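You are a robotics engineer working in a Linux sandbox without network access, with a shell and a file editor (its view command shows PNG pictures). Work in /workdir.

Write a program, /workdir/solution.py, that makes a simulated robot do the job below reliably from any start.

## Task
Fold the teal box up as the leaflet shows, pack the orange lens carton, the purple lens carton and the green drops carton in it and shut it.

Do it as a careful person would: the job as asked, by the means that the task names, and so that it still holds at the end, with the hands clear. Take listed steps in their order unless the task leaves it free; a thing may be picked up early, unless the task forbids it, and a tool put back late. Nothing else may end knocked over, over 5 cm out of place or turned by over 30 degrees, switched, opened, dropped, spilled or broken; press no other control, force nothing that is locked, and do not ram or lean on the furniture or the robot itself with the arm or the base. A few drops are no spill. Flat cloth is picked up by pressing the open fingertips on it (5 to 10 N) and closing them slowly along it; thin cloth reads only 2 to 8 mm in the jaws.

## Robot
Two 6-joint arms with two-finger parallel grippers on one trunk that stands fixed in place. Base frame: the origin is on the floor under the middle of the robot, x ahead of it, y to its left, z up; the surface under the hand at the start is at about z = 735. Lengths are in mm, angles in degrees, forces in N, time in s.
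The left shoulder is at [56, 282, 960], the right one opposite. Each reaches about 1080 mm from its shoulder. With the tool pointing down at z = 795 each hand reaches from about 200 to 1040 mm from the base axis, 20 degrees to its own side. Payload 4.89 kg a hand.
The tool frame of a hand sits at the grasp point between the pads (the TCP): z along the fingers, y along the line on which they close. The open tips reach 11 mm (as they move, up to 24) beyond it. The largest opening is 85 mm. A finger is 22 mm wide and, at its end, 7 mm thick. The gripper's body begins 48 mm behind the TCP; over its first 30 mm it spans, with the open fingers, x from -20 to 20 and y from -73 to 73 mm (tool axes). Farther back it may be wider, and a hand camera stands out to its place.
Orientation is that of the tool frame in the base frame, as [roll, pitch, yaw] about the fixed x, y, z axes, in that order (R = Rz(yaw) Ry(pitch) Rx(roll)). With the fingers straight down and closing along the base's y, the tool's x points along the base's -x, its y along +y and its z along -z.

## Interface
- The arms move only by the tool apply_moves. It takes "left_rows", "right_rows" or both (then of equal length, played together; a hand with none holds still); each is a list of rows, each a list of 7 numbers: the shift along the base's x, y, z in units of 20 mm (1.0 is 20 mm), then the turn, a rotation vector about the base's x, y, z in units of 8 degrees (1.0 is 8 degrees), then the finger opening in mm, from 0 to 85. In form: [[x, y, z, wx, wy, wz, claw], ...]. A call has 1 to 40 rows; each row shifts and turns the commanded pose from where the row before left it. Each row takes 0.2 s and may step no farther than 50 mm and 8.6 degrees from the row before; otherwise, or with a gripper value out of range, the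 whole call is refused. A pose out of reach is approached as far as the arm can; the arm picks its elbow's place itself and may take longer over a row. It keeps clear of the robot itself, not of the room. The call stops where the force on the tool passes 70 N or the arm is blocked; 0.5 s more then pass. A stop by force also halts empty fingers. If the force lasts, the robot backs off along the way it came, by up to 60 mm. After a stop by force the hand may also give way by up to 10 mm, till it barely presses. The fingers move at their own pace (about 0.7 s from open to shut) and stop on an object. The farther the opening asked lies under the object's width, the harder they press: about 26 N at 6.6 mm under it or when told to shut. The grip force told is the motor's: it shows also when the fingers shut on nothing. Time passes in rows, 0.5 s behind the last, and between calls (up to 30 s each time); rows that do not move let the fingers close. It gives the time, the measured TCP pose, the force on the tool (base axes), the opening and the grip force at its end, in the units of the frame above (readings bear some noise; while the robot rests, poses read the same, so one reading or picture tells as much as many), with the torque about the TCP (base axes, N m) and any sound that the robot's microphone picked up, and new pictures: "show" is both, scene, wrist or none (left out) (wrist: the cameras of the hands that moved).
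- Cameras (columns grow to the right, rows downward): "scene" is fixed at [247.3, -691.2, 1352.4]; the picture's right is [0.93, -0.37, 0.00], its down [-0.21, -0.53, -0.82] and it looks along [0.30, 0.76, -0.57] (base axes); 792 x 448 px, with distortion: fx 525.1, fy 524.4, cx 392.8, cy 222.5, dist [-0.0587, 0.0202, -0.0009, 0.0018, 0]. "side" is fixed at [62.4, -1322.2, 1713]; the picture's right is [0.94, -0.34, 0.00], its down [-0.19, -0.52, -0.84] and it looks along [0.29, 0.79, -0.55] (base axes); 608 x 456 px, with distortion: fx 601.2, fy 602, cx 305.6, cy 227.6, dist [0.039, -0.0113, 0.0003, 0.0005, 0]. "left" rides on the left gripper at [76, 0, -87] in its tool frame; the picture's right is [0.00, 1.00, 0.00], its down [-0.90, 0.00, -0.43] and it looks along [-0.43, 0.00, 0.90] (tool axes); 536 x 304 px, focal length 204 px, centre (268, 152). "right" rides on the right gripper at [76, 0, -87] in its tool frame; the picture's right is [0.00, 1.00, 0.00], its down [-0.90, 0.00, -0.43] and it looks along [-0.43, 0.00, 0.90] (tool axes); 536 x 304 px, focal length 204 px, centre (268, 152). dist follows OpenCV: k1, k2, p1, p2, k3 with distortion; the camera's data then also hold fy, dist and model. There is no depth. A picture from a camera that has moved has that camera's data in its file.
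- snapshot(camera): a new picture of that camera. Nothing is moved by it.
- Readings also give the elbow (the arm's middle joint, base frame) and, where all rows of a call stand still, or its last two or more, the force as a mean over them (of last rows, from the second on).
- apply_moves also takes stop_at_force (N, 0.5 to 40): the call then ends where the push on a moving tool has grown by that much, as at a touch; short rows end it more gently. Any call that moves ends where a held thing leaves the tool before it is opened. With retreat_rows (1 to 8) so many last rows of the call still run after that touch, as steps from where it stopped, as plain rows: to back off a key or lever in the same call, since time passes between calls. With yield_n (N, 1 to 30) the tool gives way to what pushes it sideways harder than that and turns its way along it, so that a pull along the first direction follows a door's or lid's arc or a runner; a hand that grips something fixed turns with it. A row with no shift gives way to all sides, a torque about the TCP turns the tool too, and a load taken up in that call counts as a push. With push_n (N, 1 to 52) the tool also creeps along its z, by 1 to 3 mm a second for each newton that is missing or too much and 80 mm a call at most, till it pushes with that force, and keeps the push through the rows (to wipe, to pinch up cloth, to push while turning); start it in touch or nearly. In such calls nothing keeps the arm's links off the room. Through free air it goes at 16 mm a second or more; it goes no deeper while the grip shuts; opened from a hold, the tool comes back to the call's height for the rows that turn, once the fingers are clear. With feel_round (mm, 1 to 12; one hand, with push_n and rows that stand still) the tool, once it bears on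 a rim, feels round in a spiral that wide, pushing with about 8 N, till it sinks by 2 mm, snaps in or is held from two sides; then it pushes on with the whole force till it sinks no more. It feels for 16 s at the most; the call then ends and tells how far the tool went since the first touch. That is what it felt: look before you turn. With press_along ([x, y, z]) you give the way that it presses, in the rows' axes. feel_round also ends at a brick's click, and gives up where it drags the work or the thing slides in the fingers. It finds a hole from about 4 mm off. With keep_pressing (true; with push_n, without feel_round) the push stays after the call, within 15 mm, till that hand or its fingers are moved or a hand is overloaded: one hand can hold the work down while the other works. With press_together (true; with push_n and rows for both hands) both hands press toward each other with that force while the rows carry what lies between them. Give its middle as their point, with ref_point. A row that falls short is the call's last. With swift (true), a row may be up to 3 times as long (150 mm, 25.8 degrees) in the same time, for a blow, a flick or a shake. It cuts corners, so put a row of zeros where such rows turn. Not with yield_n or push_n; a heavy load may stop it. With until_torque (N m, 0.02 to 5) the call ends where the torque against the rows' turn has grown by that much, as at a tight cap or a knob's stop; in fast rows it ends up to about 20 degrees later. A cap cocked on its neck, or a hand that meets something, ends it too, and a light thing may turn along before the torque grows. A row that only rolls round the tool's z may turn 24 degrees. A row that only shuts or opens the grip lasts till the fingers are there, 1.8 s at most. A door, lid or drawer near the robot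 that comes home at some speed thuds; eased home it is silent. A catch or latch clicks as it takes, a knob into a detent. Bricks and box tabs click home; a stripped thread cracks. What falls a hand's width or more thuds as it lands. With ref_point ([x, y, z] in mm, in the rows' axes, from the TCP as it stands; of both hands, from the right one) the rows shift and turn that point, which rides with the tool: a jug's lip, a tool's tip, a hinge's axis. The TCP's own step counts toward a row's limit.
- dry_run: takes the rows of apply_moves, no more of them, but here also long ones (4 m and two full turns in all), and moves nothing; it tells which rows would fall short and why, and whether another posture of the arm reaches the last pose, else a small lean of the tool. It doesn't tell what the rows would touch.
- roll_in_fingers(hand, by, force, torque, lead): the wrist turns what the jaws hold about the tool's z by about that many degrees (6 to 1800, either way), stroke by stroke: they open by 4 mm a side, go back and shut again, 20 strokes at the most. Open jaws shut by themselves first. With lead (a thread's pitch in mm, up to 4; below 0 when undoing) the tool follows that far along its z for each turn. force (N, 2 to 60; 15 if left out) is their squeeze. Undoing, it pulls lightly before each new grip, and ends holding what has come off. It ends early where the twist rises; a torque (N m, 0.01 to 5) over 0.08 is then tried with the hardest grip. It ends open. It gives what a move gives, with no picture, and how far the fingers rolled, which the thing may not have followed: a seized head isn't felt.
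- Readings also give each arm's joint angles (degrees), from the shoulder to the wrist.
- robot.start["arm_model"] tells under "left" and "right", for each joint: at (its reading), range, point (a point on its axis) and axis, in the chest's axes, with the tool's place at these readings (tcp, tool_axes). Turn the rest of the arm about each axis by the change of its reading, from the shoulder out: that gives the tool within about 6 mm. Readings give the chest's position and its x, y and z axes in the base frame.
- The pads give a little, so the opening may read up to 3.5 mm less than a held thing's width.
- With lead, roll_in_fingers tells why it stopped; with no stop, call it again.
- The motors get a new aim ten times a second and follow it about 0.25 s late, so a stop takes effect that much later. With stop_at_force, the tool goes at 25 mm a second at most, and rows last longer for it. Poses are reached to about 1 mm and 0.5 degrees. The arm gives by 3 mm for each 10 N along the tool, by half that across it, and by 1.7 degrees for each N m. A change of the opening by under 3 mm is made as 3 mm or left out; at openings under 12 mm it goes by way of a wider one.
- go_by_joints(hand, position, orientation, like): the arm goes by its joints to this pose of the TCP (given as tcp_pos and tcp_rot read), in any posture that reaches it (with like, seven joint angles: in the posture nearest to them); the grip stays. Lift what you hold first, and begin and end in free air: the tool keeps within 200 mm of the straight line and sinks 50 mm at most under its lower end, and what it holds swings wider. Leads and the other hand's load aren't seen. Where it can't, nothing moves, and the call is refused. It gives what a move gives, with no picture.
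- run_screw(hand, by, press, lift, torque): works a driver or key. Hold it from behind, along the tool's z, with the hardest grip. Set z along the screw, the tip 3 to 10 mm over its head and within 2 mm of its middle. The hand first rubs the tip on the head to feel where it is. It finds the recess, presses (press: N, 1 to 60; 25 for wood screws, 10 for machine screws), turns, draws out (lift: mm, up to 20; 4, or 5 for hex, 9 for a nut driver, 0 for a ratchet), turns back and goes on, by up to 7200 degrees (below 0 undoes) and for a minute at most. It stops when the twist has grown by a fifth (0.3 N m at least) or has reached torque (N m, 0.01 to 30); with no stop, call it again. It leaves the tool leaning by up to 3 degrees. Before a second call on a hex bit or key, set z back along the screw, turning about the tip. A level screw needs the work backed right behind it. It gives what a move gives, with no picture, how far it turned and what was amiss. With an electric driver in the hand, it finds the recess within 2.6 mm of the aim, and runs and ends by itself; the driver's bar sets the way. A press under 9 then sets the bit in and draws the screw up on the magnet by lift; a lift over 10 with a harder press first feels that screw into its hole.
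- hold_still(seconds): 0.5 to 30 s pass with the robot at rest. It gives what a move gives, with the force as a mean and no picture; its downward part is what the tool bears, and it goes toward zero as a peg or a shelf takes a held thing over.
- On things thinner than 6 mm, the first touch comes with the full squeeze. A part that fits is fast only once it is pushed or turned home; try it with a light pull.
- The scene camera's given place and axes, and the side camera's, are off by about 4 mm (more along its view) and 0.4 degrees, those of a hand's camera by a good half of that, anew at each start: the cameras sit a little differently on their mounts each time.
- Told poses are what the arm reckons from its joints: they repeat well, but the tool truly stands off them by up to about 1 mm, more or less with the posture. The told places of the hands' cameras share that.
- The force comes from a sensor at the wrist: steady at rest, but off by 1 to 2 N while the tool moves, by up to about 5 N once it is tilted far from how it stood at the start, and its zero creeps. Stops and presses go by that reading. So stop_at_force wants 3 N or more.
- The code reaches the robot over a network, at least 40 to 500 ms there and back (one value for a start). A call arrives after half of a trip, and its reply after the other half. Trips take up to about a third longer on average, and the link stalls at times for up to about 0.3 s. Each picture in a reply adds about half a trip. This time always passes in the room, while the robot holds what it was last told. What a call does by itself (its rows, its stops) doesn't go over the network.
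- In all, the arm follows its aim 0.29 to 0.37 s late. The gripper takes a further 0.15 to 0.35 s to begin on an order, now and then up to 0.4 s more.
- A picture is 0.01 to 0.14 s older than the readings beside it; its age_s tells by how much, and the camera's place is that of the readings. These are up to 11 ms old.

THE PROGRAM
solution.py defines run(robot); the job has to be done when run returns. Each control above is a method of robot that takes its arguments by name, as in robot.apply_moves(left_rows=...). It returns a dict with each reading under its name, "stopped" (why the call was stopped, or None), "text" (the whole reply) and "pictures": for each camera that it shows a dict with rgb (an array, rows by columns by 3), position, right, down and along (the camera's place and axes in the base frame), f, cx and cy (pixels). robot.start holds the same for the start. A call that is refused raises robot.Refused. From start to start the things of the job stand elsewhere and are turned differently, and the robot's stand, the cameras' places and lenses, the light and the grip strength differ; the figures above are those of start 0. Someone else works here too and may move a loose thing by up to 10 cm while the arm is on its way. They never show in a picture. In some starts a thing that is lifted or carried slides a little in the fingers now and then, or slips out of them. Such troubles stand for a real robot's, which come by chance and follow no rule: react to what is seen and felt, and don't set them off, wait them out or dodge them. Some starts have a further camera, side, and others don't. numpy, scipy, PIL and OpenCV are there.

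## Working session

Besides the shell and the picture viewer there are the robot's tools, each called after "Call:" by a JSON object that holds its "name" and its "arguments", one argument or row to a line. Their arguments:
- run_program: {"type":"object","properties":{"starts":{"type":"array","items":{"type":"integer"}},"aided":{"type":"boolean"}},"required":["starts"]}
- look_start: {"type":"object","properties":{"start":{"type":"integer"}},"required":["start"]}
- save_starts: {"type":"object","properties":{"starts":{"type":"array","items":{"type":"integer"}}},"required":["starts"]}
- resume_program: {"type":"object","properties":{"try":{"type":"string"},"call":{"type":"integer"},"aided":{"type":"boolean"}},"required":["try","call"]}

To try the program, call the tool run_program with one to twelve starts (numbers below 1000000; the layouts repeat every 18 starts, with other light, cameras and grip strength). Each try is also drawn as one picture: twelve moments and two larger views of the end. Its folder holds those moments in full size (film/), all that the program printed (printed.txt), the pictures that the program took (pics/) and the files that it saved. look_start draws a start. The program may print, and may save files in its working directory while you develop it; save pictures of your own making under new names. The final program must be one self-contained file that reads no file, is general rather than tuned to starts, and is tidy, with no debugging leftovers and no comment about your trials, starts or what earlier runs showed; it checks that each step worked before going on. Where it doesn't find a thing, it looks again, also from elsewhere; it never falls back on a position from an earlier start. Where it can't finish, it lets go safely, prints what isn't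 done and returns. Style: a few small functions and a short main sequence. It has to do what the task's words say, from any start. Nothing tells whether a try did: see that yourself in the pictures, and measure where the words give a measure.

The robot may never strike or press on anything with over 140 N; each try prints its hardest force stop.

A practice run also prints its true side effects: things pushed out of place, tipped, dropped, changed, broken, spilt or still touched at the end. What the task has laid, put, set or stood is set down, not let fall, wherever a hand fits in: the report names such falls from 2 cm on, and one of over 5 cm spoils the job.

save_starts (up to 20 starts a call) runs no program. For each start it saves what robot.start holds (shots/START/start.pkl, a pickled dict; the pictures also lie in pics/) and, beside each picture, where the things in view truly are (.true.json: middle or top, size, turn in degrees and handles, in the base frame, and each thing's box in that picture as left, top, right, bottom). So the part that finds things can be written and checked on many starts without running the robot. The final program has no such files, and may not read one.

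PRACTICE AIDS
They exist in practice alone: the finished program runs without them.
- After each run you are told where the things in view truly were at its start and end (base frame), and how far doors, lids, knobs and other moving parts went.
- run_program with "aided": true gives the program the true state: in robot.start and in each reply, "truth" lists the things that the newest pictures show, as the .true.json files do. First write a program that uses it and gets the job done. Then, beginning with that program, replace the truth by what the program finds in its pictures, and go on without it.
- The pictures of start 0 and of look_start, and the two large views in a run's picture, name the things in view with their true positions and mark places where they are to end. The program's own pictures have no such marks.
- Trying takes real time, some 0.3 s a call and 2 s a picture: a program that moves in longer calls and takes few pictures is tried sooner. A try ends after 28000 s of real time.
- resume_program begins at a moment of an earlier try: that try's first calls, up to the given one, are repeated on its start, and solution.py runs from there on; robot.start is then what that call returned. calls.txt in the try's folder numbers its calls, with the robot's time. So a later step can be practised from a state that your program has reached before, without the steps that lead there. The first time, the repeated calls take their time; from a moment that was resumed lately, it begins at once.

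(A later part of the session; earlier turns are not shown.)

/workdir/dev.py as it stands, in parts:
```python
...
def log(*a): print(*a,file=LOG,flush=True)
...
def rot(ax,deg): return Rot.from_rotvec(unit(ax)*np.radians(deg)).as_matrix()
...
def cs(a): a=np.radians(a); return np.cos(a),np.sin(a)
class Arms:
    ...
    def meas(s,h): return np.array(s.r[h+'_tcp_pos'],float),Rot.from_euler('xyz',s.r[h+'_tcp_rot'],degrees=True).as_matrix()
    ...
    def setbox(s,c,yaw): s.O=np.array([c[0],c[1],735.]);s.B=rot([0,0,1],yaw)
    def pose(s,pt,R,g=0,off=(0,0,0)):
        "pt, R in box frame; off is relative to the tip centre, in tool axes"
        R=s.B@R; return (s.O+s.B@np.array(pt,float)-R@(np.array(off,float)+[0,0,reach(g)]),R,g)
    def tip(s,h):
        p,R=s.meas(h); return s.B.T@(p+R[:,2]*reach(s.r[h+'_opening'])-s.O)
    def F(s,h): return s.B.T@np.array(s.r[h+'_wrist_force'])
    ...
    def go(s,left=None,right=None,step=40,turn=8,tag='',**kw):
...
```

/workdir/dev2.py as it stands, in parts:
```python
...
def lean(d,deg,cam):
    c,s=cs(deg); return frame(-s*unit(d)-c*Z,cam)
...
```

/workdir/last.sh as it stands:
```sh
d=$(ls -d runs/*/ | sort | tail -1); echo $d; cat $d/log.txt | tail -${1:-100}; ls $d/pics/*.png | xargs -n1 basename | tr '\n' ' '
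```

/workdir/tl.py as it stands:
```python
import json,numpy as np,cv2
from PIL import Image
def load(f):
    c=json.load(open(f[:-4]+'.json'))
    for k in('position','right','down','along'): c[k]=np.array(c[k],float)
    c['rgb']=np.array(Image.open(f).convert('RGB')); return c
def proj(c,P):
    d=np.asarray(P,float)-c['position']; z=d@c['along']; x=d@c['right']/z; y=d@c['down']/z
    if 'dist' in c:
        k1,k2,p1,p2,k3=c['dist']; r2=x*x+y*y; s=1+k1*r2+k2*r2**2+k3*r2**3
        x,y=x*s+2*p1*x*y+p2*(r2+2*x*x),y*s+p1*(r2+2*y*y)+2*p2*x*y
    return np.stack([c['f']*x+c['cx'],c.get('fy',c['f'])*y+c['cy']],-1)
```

Call:
{"name": "run_program", "arguments": {
  "starts": [2],
  "aided": true
}}

```text
start 2: the program ran to its end; ended at 94 s after 56 calls; force stops 0; side effects: none; picture: runs/011_start2/film.png
truly, at the start (base frame, mm): teal box middle [452.0, 145.0, 736.0], turned 1.0 degrees; orange lens carton middle [559.0, -322.0, 744.0], turned 42.0 degrees; teal box inside top [452.0, 146.0, 738.0], turned 1.0 degrees; purple lens carton middle [389.0, -286.0, 744.0], turned -69.0 degrees; green drops carton middle [567.0, -116.0, 744.0], turned -111.0 degrees; teal box right side middle [556.0, 146.0, 736.0], turned to -0.0 degrees (shut 90.0, open 0.0); teal box right back ear middle [554.0, 253.0, 736.0], turned to 0.0 degrees (shut 90.0, open 0.0); teal box back wall middle [451.0, 253.0, 736.0], turned to -0.0 degrees (shut 90.0, open 0.0); teal box right front ear middle [557.0, 38.0, 736.0], turned to -0.0 degrees (shut 90.0, open 0.0); teal box right lid wing middle [543.0, 360.0, 736.0], turned to 0.0 degrees (shut 90.0, open 0.0); box leaflet middle [813.0, 43.0, 868.0], turned -85.0 degrees; teal box front wall middle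 [454.0, 36.0, 736.0], turned to -0.0 degrees (shut 90.0, open 0.0); teal box lid middle [450.0, 356.0, 736.0], turned to 0.0 degrees (shut 90.0, open 0.0); teal box wall top middle [454.0, 6.0, 736.0], turned to -0.0 degrees (shut 90.0, open 0.0); teal box left side middle [349.0, 144.0, 736.0], turned to -0.0 degrees (shut 90.0, open 0.0); teal box left back ear middle [348.0, 251.0, 736.0], turned to 0.0 degrees (shut 90.0, open 0.0)
truly, at the end (base frame, mm): teal box middle [455.0, 147.0, 737.0], turned 1.0 degrees; orange lens carton middle [559.0, -322.0, 744.0], turned 42.0 degrees; teal box inside top [455.0, 148.0, 738.0], turned 1.0 degrees; purple lens carton middle [389.0, -286.0, 744.0], turned -69.0 degrees; green drops carton middle [567.0, -116.0, 744.0], turned -111.0 degrees; teal box left side middle [353.0, 146.0, 742.0], turned to 11.7 degrees (shut 90.0, open 0.0); teal box lid middle [453.0, 358.0, 736.0], turned to 0.0 degrees (shut 90.0, open 0.0); teal box right lid wing middle [545.0, 362.0, 737.0], turned to 0.3 degrees (shut 90.0, open 0.0); teal box lid flap middle [452.0, 456.0, 737.0], turned to 0.3 degrees (shut 90.0, open 0.0); teal box left back ear middle [352.0, 253.0, 742.0], turned to 0.1 degrees (shut 90.0, open 0.0); teal box left lid wing middle [361.0, 360.0, 737.0], turned to 0.4 degrees (shut 90.0, open 0.0); teal box left front ear middle [354.0, 38.0, 742.0], turned to -0.0 degrees (shut 90.0, open 0.0); teal box back wall middle [454.0, 255.0, 737.0], turned to -0.0 degrees (shut 90.0, open 0.0); teal box right back ear middle [557.0, 255.0, 737.0], turned to 0.1 degrees (shut 90.0, open 0.0); teal box front wall middle [457.0, 38.0, 737.0], turned to 0.0 degrees (shut 90.0, open 0.0); teal box wall top middle [457.0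, 9.0, 737.0], turned to -0.0 degrees (shut 90.0, open 0.0)
truly, parts that move: teal box right side turns from 90 (shut) to 0 (open) degrees: -0 at the start, -0 to 1.2 on the way, 0.1 at the end; teal box right back ear turns from 90 (shut) to 0 (open) degrees: 0 at the start, 0 to 0.1 on the way, 0.1 at the end; teal box back wall turns from 90 (shut) to 0 (open) degrees: -0 at the start, -0.1 to 0.1 on the way, -0 at the end; teal box right front ear turns from 90 (shut) to 0 (open) degrees: -0 at the start, -0 to -0 on the way, 0 at the end; teal box right lid wing turns from 90 (shut) to 0 (open) degrees: 0 at the start, 0 to 0.3 on the way, 0.3 at the end; teal box front wall turns from 90 (shut) to 0 (open) degrees: -0 at the start, -0 to -0 on the way, 0 at the end; teal box lid turns from 90 (shut) to 0 (open) degrees: 0 at the start, -0.1 to 0.1 on the way, 0 at the end; teal box wall top turns from 90 (shut) to 0 (open) degrees: -0 at the start, -0 to -0 on the way, -0 at the end
```

```bash
cd /workdir; sh last.sh | cut -c1-150
```

```text
runs/011_start2/
1  l [135.6  43.9 261.8] F[ 0.1 -0.3 -1. ] g85.2 e0.3 | r [ 140.6 -200.   150.2] F[-0.2  0.3  0.5] g0.0 e0.7 
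2  l [-24.8  -3.   10.2] F[ 0.7  0.1 -0.8] g0.0 e0.3 | r [ 141.1 -200.4  150.2] F[ 0.   0.4 -0.3] g0.0 e1.1 
3 hold l [-24.6  -3.2   5.3] F[-5.4 -1.  39.1] g0.0 e2.0 | r [ 140.2 -200.2  150.8] F[-0.2 -0.2  0.3] g0.0 e0.8 
4  l [-24.5  -3.2   5.3] F[-4.6 -0.7 38.6] g0.0 e2.0 | r [147.4  -0.5   5.7] F[-0.6  0.2  0.7] g0.0 e1.0 
5  l [-24.5  -3.1   5.3] F[-4.9 -0.6 39.2] g0.0 e2.0 | r [147.5  -0.2   0.2] F[ 0.1 -0.2  0.7] g0.0 e0.0 STOP stopped in row 8 (right hand): the force
6  l [-24.5  -3.1   5.3] F[-5.  -0.3 39.6] g0.0 e2.0 | r [140.1  -0.3   0.5] F[6.5 0.7 0. ] g0.0 e2.9 
7  l [-24.5  -3.1   5.3] F[-5.4 -0.6 39.2] g0.0 e2.0 | r [140.1  -0.4   0.7] F[9.9 2.6 0. ] g0.0 e4.8 
8  l [-24.5  -3.1   5.3] F[-5.3 -0.9 39.3] g0.0 e2.0 | r [140.   -0.4   1.4] F[13.7  3.4 -0.2] g0.0 e5.5 
9 lift N12 da1 to 21 l [-24.7  -3.2   5.3] F[-4.6 -1.  39.2] g0.0 e2.0 | r [131.8  -0.5  15.4] F[-0.6  0.1 -0.1] g0.0 e1.0 
10 lift N12 da1 to 41 l [-24.6  -3.2   5.3] F[-4.6 -0.9 38.4] g0.0 e2.0 | r [124.   -0.8  29.6] F[-0.1 -0.2 -0.4] g0.0 e1.2 
11  l [-24.5  -3.2   5.3] F[-4.5 -1.  38.7] g0.0 e2.0 | r [144.   -0.9  49.9] F[-0.3  0.3  0.2] g0.0 e1.2 
12  l [-24.5  -3.2   5.3] F[-5.  -0.7 38.9] g0.0 e2.0 | r [144.2   0.  109.8] F[-0.9 -0.2  0.3] g0.0 e1.0 
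13  l [-24.5  -3.2   5.3] F[-5.5  0.7 39.4] g0.0 e2.0 | r [ 101.3 -149.7  129. ] F[-0.6  0.6  0.1] g0.0 e1.7 
14  l [-24.9  -3.4  82.8] F[ 1.4  0.3 -1.5] g0.0 e14.3 | r [ 101.9 -149.6  128.2] F[-0.7 -0.1  0.5] g0.0 e2.7 
15  l [24.8 -2.9 10.5] F[ 1.   0.2 -0.3] g0.0 e0.5 | r [ 101.7 -149.8  128.4] F[-0.5  0.   0.3] g0.0 e2.4 
16 hold l [24.5 -2.9  5.1] F[-6.9 -2.8 40.5] g0.0 e2.2 | r [ 101.1 -149.8  128.8] F[-0.3  0.  -0.2] g0.0 e1.7 
17  l [24.6 -2.9  5.1] F[-7.1 -2.8 41.3] g0.0 e2.1 | r [-147.6    0.1    3.3] F[-0.8 -0.2  0. ] g0.0 e1.8 
18  l [24.6 -2.9  5.1] F[-6.1 -2.4 40.2] g0.0 e2.1 | r [-147.7    0.1   -0. ] F[-0.2 -0.1  0.7] g0.0 e0.0 STOP stopped in row 6 (right hand): the forc
19  l [24.7 -2.9  5.1] F[-5.5 -3.  39.9] g0.0 e2.1 | r [-140.3    0.5    0.3] F[-9.7  0.1  3. ] g0.0 e3.2 
20  l [26.  -2.6  5. ] F[-2.2 -2.4 38.3] g0.0 e2.4 | r [-139.     0.4    0.3] F[-13.7  -0.5   3.8] g0.0 e4.1 
21  l [26.4 -2.6  5. ] F[-1.3 -2.7 38.3] g0.0 e2.6 | r [-138.7    0.2    0.2] F[-14.6   1.2   3.2] g0.0 e4.6 
22  l [26.9 -2.7  5.2] F[ 0.4 -2.  37.7] g0.0 e2.7 | r [-137.9    0.3    0.4] F[-16.5  -0.8   3.4] g0.0 e4.4 
23 lift N16 da2 to 21 l [27.6 -2.4  5. ] F[ 1.4 -2.4 40.4] g0.0 e3.3 | r [-135.2    0.4   14.7] F[-15.1  -0.5  -1.4] g0.0 e4.6 
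24 lift N16 da2 to 41 l [27.7 -2.3  5. ] F[ 2.3 -2.6 40.2] g0.0 e3.4 | r [-127.8    0.3   31. ] F[-15.7   0.1   5.4] g0.0 e5.2 
25  l [27.7 -2.3  5. ] F[ 1.8 -2.5 40.5] g0.0 e3.5 | r [-141.     0.    49.5] F[-0.1  0.1 -0.4] g0.0 e1.5 
26  l [27.7 -2.3  5. ] F[ 1.1 -2.1 41. ] g0.0 e3.5 | r [-142.3    0.2  109. ] F[-0.7  0.1 -0.8] g0.0 e0.5 
27  l [27.7 -2.3  5. ] F[ 0.8 -0.9 40.9] g0.0 e3.5 | r [ -99.2 -150.1  130. ] F[ 0.2  0.2 -0.1] g0.0 e0.9 
28  l [23.7 -2.7 81.1] F[ 0.7 -0.2 -1.5] g0.0 e15.9 | r [ -99.  -149.6  129.7] F[ 0.2 -0.3 -0.3] g0.0 e1.2 
29  l [-23.8 223.3  10.8] F[ 1.1  0.8 -0.8] g0.0 e1.5 | r [ -98.7 -149.5  129.7] F[-0.3  0.2 -0.1] g0.0 e1.4 
30 hold l [-23.9 223.3   5. ] F[-2.9 -4.3 37.7] g0.0 e2.5 | r [ -99.3 -150.1  129.9] F[-0.1  0.5  0.1] g0.0 e0.7 
31  l [-23.9 223.4   5. ] F[-4.5 -5.6 43.4] g0.0 e2.5 | r [113.8 190.8 130.7] F[-0.1  0.5  0.3] g0.0 e132.3  right hand out of reach, approached as fa
32  l [-23.8 223.4   5. ] F[-3.3 -4.9 42.1] g0.0 e2.6 | r [114.8 190.3 120.1] F[0.1 0.3 0.1] g0.0 e131.7 
33  l [-23.8 223.4   5. ] F[-2.8 -4.8 41.5] g0.0 e2.6 | r [110.8 189.  154.5] F[ 0.   0.  -0.5] g0.0 e52.6  right hand out of reach, approached as far
34  l [-23.8 223.4   5. ] F[-2.5 -4.6 41.8] g0.0 e2.6 | r [107.6 188.7 155.1] F[0.2 0.3 0.4] g0.0 e53.2 
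35  l [-23.8 223.5   5. ] F[-2.6 -4.5 40.6] g0.0 e2.6 | r [104.6 188.6 154.6] F[ 0.1 -0.2  0.1] g0.0 e52.9 
36  l [-23.8 223.5   5. ] F[-2.8 -4.9 41.9] g0.0 e2.6 | r [101.6 188.7 153.9] F[0.4 0.3 0.2] g0.0 e52.4 
37 lift N16 da1 to 21 l [-23.7 223.5   5. ] F[-2.9 -4.5 41.5] g0.0 e2.6 | r [100.1 188.8 165.6] F[-0.2  0.2  0. ] g0.0 e52.6 
38 lift N16 da1 to 41 l [-23.7 223.5   5. ] F[-2.6 -4.4 40.9] g0.0 e2.6 | r [ 93.5 189.3 176. ] F[ 0.5 -0.2 -0.2] g0.0 e53.1 
39  l [-23.7 223.6   5. ] F[-3.  -3.5 40.4] g0.0 e2.7 | r [100.9 188.2 182.5] F[-0.2 -0.1 -0.3] g0.0 e51.6  right hand out of reach, approached as far
40  l [-23.7 223.6   5. ] F[-2.8 -4.5 41.6] g0.0 e2.7 | r [100.4 186.5 191.8] F[-0.2  0.   0.2] g0.0 e56.6  right hand out of reach, approached as far
41  l [-23.6 223.6   5. ] F[-3.2 -3.2 41.1] g0.0 e2.7 | r [ 72.4  37.  100.9] F[0.2 0.8 0. ] g0.0 e56.5 
42  l [-24.6 223.3  84.1] F[ 1.3 -0.6 -1.8] g0.0 e12.9 | r [ 73.1  37.6 100.6] F[0.1 0.4 0. ] g0.0 e55.8 
43  l [ 26.  222.5  10.5] F[ 0.7 -0.7 -0.7] g0.0 e1.2 | r [ 73.1  37.4 100.9] F[-0.3  0.   0.1] g0.0 e55.8 
44 hold l [ 25.7 222.5   5.2] F[-4.7 -5.5 38.8] g0.0 e2.2 | r [ 72.4  37.1 101.2] F[0.4 0.4 0.7] g0.0 e56.2 
45  l [ 25.7 222.6   5.2] F[-4.2 -5.8 38.9] g0.0 e2.2 | r [-134.9  169.5   75.5] F[ 0.3 -0.  -0.3] g0.0 e90.6  right hand out of reach, approached as 
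46  l [ 25.7 222.6   5.2] F[-4.5 -5.4 38.2] g0.0 e2.2 | r [-135.   169.    65.9] F[-0.3  0.5  0.5] g0.0 e91.2 
47  l [ 25.8 222.6   5.2] F[-4.5 -5.6 38.7] g0.0 e2.2 | r [-131.5  169.5   87.2] F[-0.3  0.1  0.5] g0.0 e61.2  right hand out of reach, approached as 
48  l [ 25.8 222.6   5.2] F[-4.4 -5.7 38.5] g0.0 e2.2 | r [-128.6  168.8   87.6] F[-0.5  0.2  0.1] g0.0 e62.0 
49  l [ 25.8 222.7   5.2] F[-4.5 -5.6 38.9] g0.0 e2.2 | r [-126.   169.1   87.6] F[-0.4  0.1  0.1] g0.0 e61.8 
50  l [ 25.8 222.7   5.2] F[-4.5 -5.4 38.7] g0.0 e2.2 | r [-122.6  169.    87.6] F[-0.5 -0.2  0.4] g0.0 e61.8 
51 lift N20 da4 to 21 l [ 25.8 222.7   5.2] F[-4.3 -5.5 38.1] g0.0 e2.2 | r [-121.1  168.6   98. ] F[-0.6  0.3 -0.3] g0.0 e62.1 
52 lift N20 da4 to 41 l [ 25.8 222.7   5.2] F[-4.  -5.5 39. ] g0.0 e2.2 | r [-115.2  168.7  108.2] F[-0.2  0.4  0.3] g0.0 e62.1 
53  l [ 25.9 222.7   5.2] F[-4.4 -4.9 39.5] g0.0 e2.3 | r [-120.8  168.5  113.6] F[ 0.4 -0.1  0.3] g0.0 e58.8  right hand out of reach, approached as 
54  l [ 25.9 222.7   5.2] F[-4.1 -5.2 38.4] g0.0 e2.3 | r [-120.6  168.8  116.3] F[ 0.1  0.2 -0.7] g0.0 e76.8  right hand out of reach, approached as 
55  l [ 25.9 222.8   5.2] F[-4.5 -4.  37.9] g0.0 e2.3 | r [-93.3  18.9  80.3] F[-0.5  0.   0.3] g0.0 e76.4 
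56  l [ 25.  222.4  83.5] F[ 1.  -0.7 -1. ] g0.0 e13.6 | r [-92.6  19.6  79.3] F[0.  0.2 0.2] g0.0 e76.5 
183.29799008369446
000_left.png 000_right.png 000_scene.png 000_side.png 
```

```bash
cd /workdir; cat > solution.py <<'E'
import sys; sys.path.insert(0,'/workdir')
from dev2 import *
def run(robot):
    A=Arms(robot); A.setbox([452.4,144.8],0.5)
    def st(d):
        r=A.robot.apply_moves(right_rows=[[d[0]/20,0,d[1]/20,0,0,0,0]],show='wrist');A.r=r
        p,R=A.meas('right');c=A.B.T@(p+R@[11,0,23.8]-A.O)
        a=[t['now'] for t in r['truth'] if t['name']=='teal box right side']
        log(d,'corner',np.round(c,2).tolist(),'rot',r['right_tcp_rot'],'F',A.F('right'),'M',r['right_moment'],a,'edge z %.2f'%(52.5*np.sin(np.radians(a[0]))))
    st((-4,0));st((-3,0));st((-2,0));st((-2,0));st((-2,0));st((-1,0));st((0,0));st((0,0))
    for i in range(12): st((-0.1,1))
E
```

```text
(no output)
```

Call:
{"name": "resume_program", "arguments": {
  "try": "011_start2",
  "call": 5,
  "aided": true
}}

```text
start 2: the program ran to its end; ended at 30 s after 20 calls; force stops 0; side effects: parcel is still touched; parcel right side is still touched; picture: runs/012_start2/film.png
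truly, at the start (base frame, mm): teal box middle [452.0, 145.0, 736.0], turned 1.0 degrees; orange lens carton middle [559.0, -322.0, 744.0], turned 42.0 degrees; teal box inside top [452.0, 146.0, 738.0], turned 1.0 degrees; purple lens carton middle [389.0, -286.0, 744.0], turned -69.0 degrees; green drops carton middle [567.0, -116.0, 744.0], turned -111.0 degrees; teal box right side middle [556.0, 146.0, 736.0], turned to -0.0 degrees (shut 90.0, open 0.0); teal box right back ear middle [554.0, 253.0, 736.0], turned to 0.0 degrees (shut 90.0, open 0.0); teal box back wall middle [451.0, 253.0, 736.0], turned to -0.0 degrees (shut 90.0, open 0.0); teal box right front ear middle [557.0, 38.0, 736.0], turned to -0.0 degrees (shut 90.0, open 0.0); teal box right lid wing middle [543.0, 360.0, 736.0], turned to 0.0 degrees (shut 90.0, open 0.0); box leaflet middle [813.0, 43.0, 868.0], turned -85.0 degrees; teal box front wall middle [454.0, 36.0, 736.0], turned to -0.0 degrees (shut 90.0, open 0.0); teal box lid middle [450.0, 356.0, 736.0], turned to 0.0 degrees (shut 90.0, open 0.0); teal box wall top middle [454.0, 6.0, 736.0], turned to -0.0 degrees (shut 90.0, open 0.0); teal box left side middle [349.0, 144.0, 736.0], turned to -0.0 degrees (shut 90.0, open 0.0); teal box left back ear middle [348.0, 251.0, 736.0], turned to 0.0 degrees (shut 90.0, open 0.0)
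truly, at the end (base frame, mm): teal box middle [452.0, 144.0, 736.0], turned 0.0 degrees; orange lens carton middle [559.0, -322.0, 744.0], turned 42.0 degrees; teal box inside top [452.0, 146.0, 738.0], turned 0.0 degrees; purple lens carton middle [389.0, -286.0, 744.0], turned -69.0 degrees; green drops carton middle [567.0, -116.0, 744.0], turned -111.0 degrees; teal box right side middle [555.0, 145.0, 743.0], turned to 13.6 degrees (shut 90.0, open 0.0); teal box left side middle [349.0, 144.0, 736.0], turned to 0.1 degrees (shut 90.0, open 0.0); teal box back wall middle [451.0, 253.0, 736.0], turned to 0.1 degrees (shut 90.0, open 0.0); teal box right front ear middle [555.0, 38.0, 743.0], turned to -0.0 degrees (shut 90.0, open 0.0); teal box right back ear middle [554.0, 253.0, 743.0], turned to 0.1 degrees (shut 90.0, open 0.0); teal box left back ear middle [348.0, 251.0, 736.0], turned to 0.1 degrees (shut 90.0, open 0.0); teal box front wall middle [453.0, 36.0, 737.0], turned to 0.0 degrees (shut 90.0, open 0.0); teal box left front ear middle [350.0, 36.0, 737.0], turned to 0.0 degrees (shut 90.0, open 0.0); teal box wall top middle [453.0, 6.0, 737.0], turned to -0.0 degrees (shut 90.0, open 0.0); teal box inner wall middle [453.0, -23.0, 737.0], turned to -0.0 degrees (shut 90.0, open 0.0); teal box lid middle [451.0, 356.0, 737.0], turned to -0.1 degrees (shut 90.0, open 0.0)
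truly, parts that move: teal box right side turns from 90 (shut) to 0 (open) degrees: -0 at the start, -0 to 14.1 on the way, 13.6 at the end; teal box right back ear turns from 90 (shut) to 0 (open) degrees: 0 at the start, 0 to 0.1 on the way, 0.1 at the end; teal box back wall turns from 90 (shut) to 0 (open) degrees: -0 at the start, -0 to 0.1 on the way, 0.1 at the end; teal box right front ear turns from 90 (shut) to 0 (open) degrees: -0 at the start, -0 to -0 on the way, -0 at the end; teal box right lid wing turns from 90 (shut) to 0 (open) degrees: 0 at the start, 0 to 0 on the way, 0 at the end; teal box front wall turns from 90 (shut) to 0 (open) degrees: -0 at the start, -0 to -0 on the way, 0 at the end; teal box lid turns from 90 (shut) to 0 (open) degrees: 0 at the start, -0.1 to 0 on the way, -0.1 at the end; teal box wall top turns from 90 (shut) to 0 (open) degrees: -0 at the start, -0 to -0 on the way, -0 at the end
```

```bash
cd /workdir; sh last.sh | cut -c1-150
```

```text
runs/012_start2/
(-4, 0) corner [133.04, -0.44, 0.58] rot [-180.0, 0.1, -179.6] F [ 0.6 -0.3  0. ] M [0.04, 0.09, 0.01] [0.1] edge z 0.09
(-3, 0) corner [130.0, -0.15, -0.1] rot [-179.9, 0.0, -179.6] F [0.2 0.1 0. ] M [-0.01, 0.03, 0.01] [0.1] edge z 0.09
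(-2, 0) corner [129.48, -0.59, 0.46] rot [180.0, 0.2, -179.7] F [2.8 0.4 0.5] M [0.05, -0.09, 0.0] [0.4] edge z 0.37
(-2, 0) corner [129.37, -0.59, 0.42] rot [180.0, 0.4, -179.7] F [7.2 0.6 0.2] M [0.07, -0.12, 0.0] [0.4] edge z 0.37
(-2, 0) corner [129.37, -0.62, 0.83] rot [179.9, 0.9, -179.8] F [14.   3.  -0.1] M [0.05, -0.31, -0.01] [0.8] edge z 0.73
(-1, 0) corner [129.32, -0.62, 0.81] rot [179.9, 1.0, -179.8] F [16.   1.4  0.5] M [0.06, -0.3, 0.0] [0.8] edge z 0.73
(0, 0) corner [129.32, -0.62, 0.81] rot [179.9, 1.0, -179.8] F [15.7  1.2  0.7] M [0.08, -0.34, 0.0] [0.8] edge z 0.73
(0, 0) corner [129.22, -0.72, 0.81] rot [179.9, 1.0, -179.8] F [15.6  1.4  0.9] M [0.05, -0.33, 0.0] [0.8] edge z 0.73
(-0.1, 1) corner [129.26, -0.72, 1.29] rot [179.9, 1.1, -179.8] F [16.4  1.9 -0.1] M [0.02, -0.3, -0.01] [1.4] edge z 1.28
(-0.1, 1) corner [128.96, -0.52, 2.69] rot [179.9, 1.1, -179.8] F [16.2  1.9 -0.6] M [0.06, -0.34, -0.01] [3.0] edge z 2.75
(-0.1, 1) corner [128.86, -0.52, 3.19] rot [179.9, 1.1, -179.8] F [16.5  1.7 -0.3] M [0.08, -0.33, 0.0] [3.5] edge z 3.21
(-0.1, 1) corner [128.86, -0.72, 4.49] rot [179.9, 1.1, -179.8] F [16.2  2.2 -0.7] M [0.03, -0.35, -0.02] [5.1] edge z 4.67
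(-0.1, 1) corner [128.76, -0.72, 4.99] rot [179.9, 1.1, -179.8] F [16.2  2.2 -0.5] M [0.02, -0.4, -0.02] [5.6] edge z 5.12
(-0.1, 1) corner [128.52, -0.72, 6.71] rot [179.9, 1.0, -179.8] F [15.3  1.9 -0.3] M [0.08, -0.43, -0.03] [7.3] edge z 6.67
(-0.1, 1) corner [128.36, -0.82, 7.29] rot [179.9, 1.1, -179.8] F [15.7  1.7 -0.7] M [0.08, -0.44, -0.03] [7.9] edge z 7.22
(-0.1, 1) corner [127.86, -0.71, 8.79] rot [179.9, 1.1, -179.8] F [15.3  1.9 -0.5] M [0.07, -0.44, -0.04] [9.7] edge z 8.85
(-0.1, 1) corner [127.96, -0.61, 9.49] rot [179.9, 1.1, -179.8] F [15.4  1.7 -0.6] M [0.09, -0.46, -0.02] [10.5] edge z 9.57
(-0.1, 1) corner [127.46, -0.81, 10.39] rot [179.9, 1.1, -179.8] F [15.7  1.8 -0.5] M [0.06, -0.39, -0.02] [11.3] edge z 10.29
(-0.1, 1) corner [127.06, -0.9, 12.19] rot [179.9, 1.1, -179.8] F [14.3  1.6 -0.6] M [0.07, -0.48, -0.02] [13.3] edge z 12.08
(-0.1, 1) corner [127.07, -1.0, 13.03] rot [179.9, 0.9, -179.8] F [12.4  0.4 -0.9] M [0.14, -0.37, -0.01] [14.1] edge z 12.79
008_right.png 009_right.png 010_right.png 011_right.png 012_right.png 013_right.png 015_right.png 016_right.png 017_right.png 018_right.png 019_right.
```

```bash
cd /workdir; cat > solution.py <<'E'
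import sys; sys.path.insert(0,'/workdir')
from dev2 import *
import dev
def run(robot):
    A=Arms(robot); A.setbox([452.4,144.8],0.5)
    RF=lean(V,0,-U); h='right'
    real=dev.log; dev.log=lambda *a:None
    V2={'narrow':(RF,0,(11,0,0)),
        'narrow yaw15':(rot(Z,15)@RF,0,(11,4,0)),
        'back lean6':(lean(U,6,-V),0,None),
        }
    for rep in range(5):
      for name,(R,g,off) in V2.items():
        cor=[np.array([x,y,0.]) for x in(-11,11) for y in(-4,4)]
        c=min(cor,key=lambda c:(R@c)[0]); low=min((R@k)[2] for k in cor)
        d=np.array([(R@c)[0],0,low])
        P=lambda r,z:A.pose(np.array([76.5+r,0,z])-d,R)
        go(A,h,[P(60,8)])
        go(A,h,[P(58,2),P(56,-0.5),P(52,-0.5),P(47,-0.5)],step=3)
        f1=A.F(h);t1=A.tip(h)+d
        go(A,h,[P(47*cs(a)[0],-.5+47*cs(a)[1]) for a in np.arange(1,7.1,1)])
        f2=A.F(h);t2=A.tip(h)+d
        real(name,t1,f1,t2,f2,'OK' if f2[0]>5 else 'FAIL')
        go(A,h,[P(53,6),P(60,8)])
E
```

```text
(no output)
```

Call:
{"name": "resume_program", "arguments": {
  "try": "011_start2",
  "call": 5,
  "aided": false
}}

```text
start 2: the program ran to its end; ended at 128 s after 60 calls; force stops 0; side effects: parcel is still touched; picture: runs/013_start2/film.png
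truly, at the start (base frame, mm): teal box middle [452.0, 145.0, 736.0], turned 1.0 degrees; orange lens carton middle [559.0, -322.0, 744.0], turned 42.0 degrees; teal box inside top [452.0, 146.0, 738.0], turned 1.0 degrees; purple lens carton middle [389.0, -286.0, 744.0], turned -69.0 degrees; green drops carton middle [567.0, -116.0, 744.0], turned -111.0 degrees; teal box right side middle [556.0, 146.0, 736.0], turned to -0.0 degrees (shut 90.0, open 0.0); teal box right back ear middle [554.0, 253.0, 736.0], turned to 0.0 degrees (shut 90.0, open 0.0); teal box back wall middle [451.0, 253.0, 736.0], turned to -0.0 degrees (shut 90.0, open 0.0); teal box right front ear middle [557.0, 38.0, 736.0], turned to -0.0 degrees (shut 90.0, open 0.0); teal box right lid wing middle [543.0, 360.0, 736.0], turned to 0.0 degrees (shut 90.0, open 0.0); box leaflet middle [813.0, 43.0, 868.0], turned -85.0 degrees; teal box front wall middle [454.0, 36.0, 736.0], turned to -0.0 degrees (shut 90.0, open 0.0); teal box lid middle [450.0, 356.0, 736.0], turned to 0.0 degrees (shut 90.0, open 0.0); teal box wall top middle [454.0, 6.0, 736.0], turned to -0.0 degrees (shut 90.0, open 0.0); teal box left side middle [349.0, 144.0, 736.0], turned to -0.0 degrees (shut 90.0, open 0.0); teal box left back ear middle [348.0, 251.0, 736.0], turned to 0.0 degrees (shut 90.0, open 0.0)
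truly, at the end (base frame, mm): teal box middle [452.0, 144.0, 736.0], turned 0.0 degrees; orange lens carton middle [559.0, -322.0, 744.0], turned 42.0 degrees; teal box inside top [452.0, 146.0, 738.0], turned 0.0 degrees; purple lens carton middle [389.0, -286.0, 744.0], turned -69.0 degrees; green drops carton middle [567.0, -116.0, 744.0], turned -111.0 degrees; teal box right side middle [555.0, 145.0, 737.0], turned to 0.7 degrees (shut 90.0, open 0.0); teal box left side middle [349.0, 144.0, 737.0], turned to 0.2 degrees (shut 90.0, open 0.0); teal box back wall middle [452.0, 253.0, 736.0], turned to 0.2 degrees (shut 90.0, open 0.0); teal box right back ear middle [555.0, 252.0, 737.0], turned to 0.1 degrees (shut 90.0, open 0.0); teal box right front ear middle [556.0, 37.0, 737.0], turned to -0.0 degrees (shut 90.0, open 0.0); teal box left back ear middle [349.0, 251.0, 737.0], turned to 0.2 degrees (shut 90.0, open 0.0); teal box front wall middle [453.0, 36.0, 737.0], turned to 0.0 degrees (shut 90.0, open 0.0); teal box left front ear middle [350.0, 36.0, 737.0], turned to 0.0 degrees (shut 90.0, open 0.0); teal box wall top middle [453.0, 6.0, 737.0], turned to -0.0 degrees (shut 90.0, open 0.0); teal box inner wall middle [453.0, -23.0, 737.0], turned to -0.0 degrees (shut 90.0, open 0.0); teal box lid middle [451.0, 356.0, 737.0], turned to -0.1 degrees (shut 90.0, open 0.0)
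truly, parts that move: teal box right side turns from 90 (shut) to 0 (open) degrees: -0 at the start, -0 to 7.7 on the way, 0.7 at the end; teal box right back ear turns from 90 (shut) to 0 (open) degrees: 0 at the start, 0 to 0.1 on the way, 0.1 at the end; teal box back wall turns from 90 (shut) to 0 (open) degrees: -0 at the start, -0 to 0.2 on the way, 0.2 at the end; teal box right front ear turns from 90 (shut) to 0 (open) degrees: -0 at the start, -0 to -0 on the way, -0 at the end; teal box right lid wing turns from 90 (shut) to 0 (open) degrees: 0 at the start, 0 to 0 on the way, 0 at the end; teal box front wall turns from 90 (shut) to 0 (open) degrees: -0 at the start, -0 to -0 on the way, 0 at the end; teal box lid turns from 90 (shut) to 0 (open) degrees: 0 at the start, -0.1 to 0 on the way, -0.1 at the end; teal box wall top turns from 90 (shut) to 0 (open) degrees: -0 at the start, -0 to -0 on the way, -0 at the end
```

```bash
cd /workdir; sh last.sh | cut -c1-150; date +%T
```

```text
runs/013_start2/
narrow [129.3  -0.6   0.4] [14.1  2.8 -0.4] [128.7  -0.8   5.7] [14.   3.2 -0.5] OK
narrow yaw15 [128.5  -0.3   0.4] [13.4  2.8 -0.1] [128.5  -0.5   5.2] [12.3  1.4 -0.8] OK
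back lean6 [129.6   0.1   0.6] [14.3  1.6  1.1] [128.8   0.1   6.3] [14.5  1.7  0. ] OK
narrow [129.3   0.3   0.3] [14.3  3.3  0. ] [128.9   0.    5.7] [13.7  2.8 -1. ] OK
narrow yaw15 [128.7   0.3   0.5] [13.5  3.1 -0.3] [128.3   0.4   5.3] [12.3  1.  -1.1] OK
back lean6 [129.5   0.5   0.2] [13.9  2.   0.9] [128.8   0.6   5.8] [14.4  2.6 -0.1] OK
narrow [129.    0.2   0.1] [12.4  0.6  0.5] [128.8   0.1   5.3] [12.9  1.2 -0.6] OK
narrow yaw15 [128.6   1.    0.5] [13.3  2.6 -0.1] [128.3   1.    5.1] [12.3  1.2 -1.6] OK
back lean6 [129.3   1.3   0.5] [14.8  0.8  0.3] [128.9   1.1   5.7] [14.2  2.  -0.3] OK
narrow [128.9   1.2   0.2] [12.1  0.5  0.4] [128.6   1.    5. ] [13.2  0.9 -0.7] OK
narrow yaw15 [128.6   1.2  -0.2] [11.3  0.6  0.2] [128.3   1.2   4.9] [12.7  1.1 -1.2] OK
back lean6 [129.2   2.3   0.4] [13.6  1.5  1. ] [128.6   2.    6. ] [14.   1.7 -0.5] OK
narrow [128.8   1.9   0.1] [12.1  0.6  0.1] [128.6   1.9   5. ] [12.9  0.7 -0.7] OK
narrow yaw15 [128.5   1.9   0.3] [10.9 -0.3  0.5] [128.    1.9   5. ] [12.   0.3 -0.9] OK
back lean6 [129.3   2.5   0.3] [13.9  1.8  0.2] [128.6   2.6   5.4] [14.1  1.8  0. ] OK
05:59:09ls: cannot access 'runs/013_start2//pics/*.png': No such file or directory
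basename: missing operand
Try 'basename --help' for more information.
```

```bash
cd /workdir; cat > solution.py <<'E'
import sys; sys.path.insert(0,'/workdir')
from dev2 import *
def run(robot):
    A=Arms(robot); A.setbox([452.4,144.8],0.5)
    r=46.6
    def st(a0,a1):
        rows=[[r*(cs(a)[0]-cs(a-1)[0])/20,0,r*(cs(a)[1]-cs(a-1)[1])/20,0,0,0,0] for a in range(a0+1,a1+1)]
        A.r=q=A.robot.apply_moves(right_rows=rows,show='wrist')
        p,R=A.meas('right');c=A.B.T@(p+R@[11,0,23.8]-A.O)
        a=[t['now'] for t in q['truth'] if t['name']=='teal box right side']
        log(a1,'corner',np.round(c,2).tolist(),'rot',q['right_tcp_rot'],'F',A.F('right'),a,'edge z %.2f'%(52.5*np.sin(np.radians(a[0]))))
    for a in range(0,20,4): st(a,a+4)
E
```

```text
(no output)
```

Call:
{"name": "resume_program", "arguments": {
  "try": "011_start2",
  "call": 8,
  "aided": true
}}

```text
start 2: the program ran to its end; ended at 22 s after 5 calls; force stops 0; side effects: parcel is still touched; picture: runs/014_start2/film.png
truly, at the start (base frame, mm): teal box middle [452.0, 145.0, 736.0], turned 1.0 degrees; orange lens carton middle [559.0, -322.0, 744.0], turned 42.0 degrees; teal box inside top [452.0, 146.0, 738.0], turned 1.0 degrees; purple lens carton middle [389.0, -286.0, 744.0], turned -69.0 degrees; green drops carton middle [567.0, -116.0, 744.0], turned -111.0 degrees; teal box right side middle [556.0, 146.0, 736.0], turned to -0.0 degrees (shut 90.0, open 0.0); teal box right back ear middle [554.0, 253.0, 736.0], turned to 0.0 degrees (shut 90.0, open 0.0); teal box back wall middle [451.0, 253.0, 736.0], turned to -0.0 degrees (shut 90.0, open 0.0); teal box right front ear middle [557.0, 38.0, 736.0], turned to -0.0 degrees (shut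 90.0, open 0.0); teal box right lid wing middle [543.0, 360.0, 736.0], turned to 0.0 degrees (shut 90.0, open 0.0); box leaflet middle [813.0, 43.0, 868.0], turned -85.0 degrees; teal box front wall middle [454.0, 36.0, 736.0], turned to -0.0 degrees (shut 90.0, open 0.0); teal box lid middle [450.0, 356.0, 736.0], turned to 0.0 degrees (shut 90.0, open 0.0); teal box wall top middle [454.0, 6.0, 736.0], turned to -0.0 degrees (shut 90.0, open 0.0); teal box left side middle [349.0, 144.0, 736.0], turned to -0.0 degrees (shut 90.0, open 0.0); teal box left back ear middle [348.0, 251.0, 736.0], turned to 0.0 degrees (shut 90.0, open 0.0)
truly, at the end (base frame, mm): teal box middle [453.0, 144.0, 736.0], turned 0.0 degrees; orange lens carton middle [559.0, -322.0, 744.0], turned 42.0 degrees; teal box inside top [452.0, 146.0, 738.0], turned 0.0 degrees; purple lens carton middle [389.0, -286.0, 744.0], turned -69.0 degrees; green drops carton middle [567.0, -116.0, 744.0], turned -111.0 degrees; teal box right side middle [556.0, 145.0, 736.0], turned to 0.0 degrees (shut 90.0, open 0.0); teal box left side middle [349.0, 144.0, 736.0], turned to 0.1 degrees (shut 90.0, open 0.0); teal box back wall middle [452.0, 253.0, 736.0], turned to 0.1 degrees (shut 90.0, open 0.0); teal box right back ear middle [555.0, 253.0, 736.0], turned to 0.1 degrees (shut 90.0, open 0.0); teal box right front ear middle [556.0, 38.0, 737.0], turned to -0.0 degrees (shut 90.0, open 0.0); teal box left back ear middle [349.0, 251.0, 737.0], turned to 0.1 degrees (shut 90.0, open 0.0); teal box front wall middle [453.0, 36.0, 736.0], turned to 0.0 degrees (shut 90.0, open 0.0); teal box left front ear middle [350.0, 36.0, 737.0], turned to 0.0 degrees (shut 90.0, open 0.0); teal box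 wall top middle [454.0, 6.0, 737.0], turned to -0.0 degrees (shut 90.0, open 0.0); teal box inner wall middle [454.0, -23.0, 737.0], turned to -0.0 degrees (shut 90.0, open 0.0); teal box lid middle [451.0, 356.0, 737.0], turned to -0.1 degrees (shut 90.0, open 0.0)
truly, parts that move: teal box right side turns from 90 (shut) to 0 (open) degrees: -0 at the start, -0 to 14.5 on the way, 0 at the end; teal box right back ear turns from 90 (shut) to 0 (open) degrees: 0 at the start, 0 to 0.1 on the way, 0.1 at the end; teal box back wall turns from 90 (shut) to 0 (open) degrees: -0 at the start, -0 to 0.1 on the way, 0.1 at the end; teal box right front ear turns from 90 (shut) to 0 (open) degrees: -0 at the start, -0 to -0 on the way, -0 at the end; teal box right lid wing turns from 90 (shut) to 0 (open) degrees: 0 at the start, 0 to 0 on the way, 0 at the end; teal box front wall turns from 90 (shut) to 0 (open) degrees: -0 at the start, -0 to -0 on the way, 0 at the end; teal box lid turns from 90 (shut) to 0 (open) degrees: 0 at the start, -0.1 to 0 on the way, -0.1 at the end; teal box wall top turns from 90 (shut) to 0 (open) degrees: -0 at the start, -0 to -0 on the way, -0 at the end
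```

```bash
cd /workdir; sh last.sh | cut -c1-150; cat runs/011_start2/calls.txt | head -12
```

```text
runs/014_start2/
4 corner [129.22, -0.42, 3.71] rot [179.9, 1.0, -179.8] F [13.8  3.1 -0.7] [3.8] edge z 3.48
8 corner [128.48, -0.52, 6.93] rot [179.9, 0.9, -179.8] F [13.4  3.  -1.1] [7.5] edge z 6.85
12 corner [128.12, -0.67, 10.21] rot [179.8, 1.0, -179.8] F [13.9  3.3 -1.2] [11.2] edge z 10.20
16 corner [127.27, -1.01, 13.33] rot [179.9, 0.9, -179.8] F [13.   2.1 -0.7] [14.5] edge z 13.14
20 corner [120.8, -0.27, 15.0] rot [-179.9, 0.0, -179.6] F [-0.1  0.1  0.5] [0.0] edge z 0.00
012_right.png 013_right.png 015_right.png 016_right.png 017_right.png 
1 2.8 s apply_moves
2 5.2 s apply_moves
3 6.9 s apply_moves
4 9.7 s apply_moves
5 11.8 s apply_moves
6 13.1 s apply_moves
7 13.9 s apply_moves
8 14.8 s apply_moves
9 19.4 s apply_moves
10 21.1 s apply_moves
11 22.1 s apply_moves
12 23.9 s apply_moves
```

```bash
cd /workdir; cat > /tmp/top.py <<'E'
import sys; sys.path.insert(0,'/workdir')
from tl import *
S=0.34
xs=np.arange(1200,100,-1/S);ys=np.arange(800,-560,-1/S)
Y,X=np.meshgrid(ys,xs)
P=np.stack([X,Y,X*0+736],-1)
for part in (0,1):
  tiles=[]
  for s in range(18):
    c=load(f'shots/{s}/pics/000_{"scene" if part==0 else "side"}.png');q=proj(c,P).astype(np.float32)-.5
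    o=cv2.remap(c['rgb'],q[...,0],q[...,1],cv2.INTER_LINEAR)
    o[((P-c['position'])@c['along'])<100]=0
    for x in range(200,1200,100): 
        y=int((1200-x)*S);cv2.line(o,(0,y),(12,y),(255,255,0));cv2.putText(o,str(x),(12,y+4),0,.35,(255,255,0))
    y=int((1200-250)*S);cv2.line(o,(0,y),(600,y),(255,0,0))
    cv2.line(o,(int(800*S),0),(int(800*S),500),(255,255,0))
    cv2.putText(o,str(s),(60,20),0,.7,(255,255,0),2)
    tiles.append(o)
  tiles+= [o*0]*2
  Image.fromarray(np.vstack([np.hstack(tiles[i:i+4]) for i in range(0,20,4)])).save(f'v/{"ab"[part]}.png')
E
python3 /tmp/top.py
```

```text
(no output)
```

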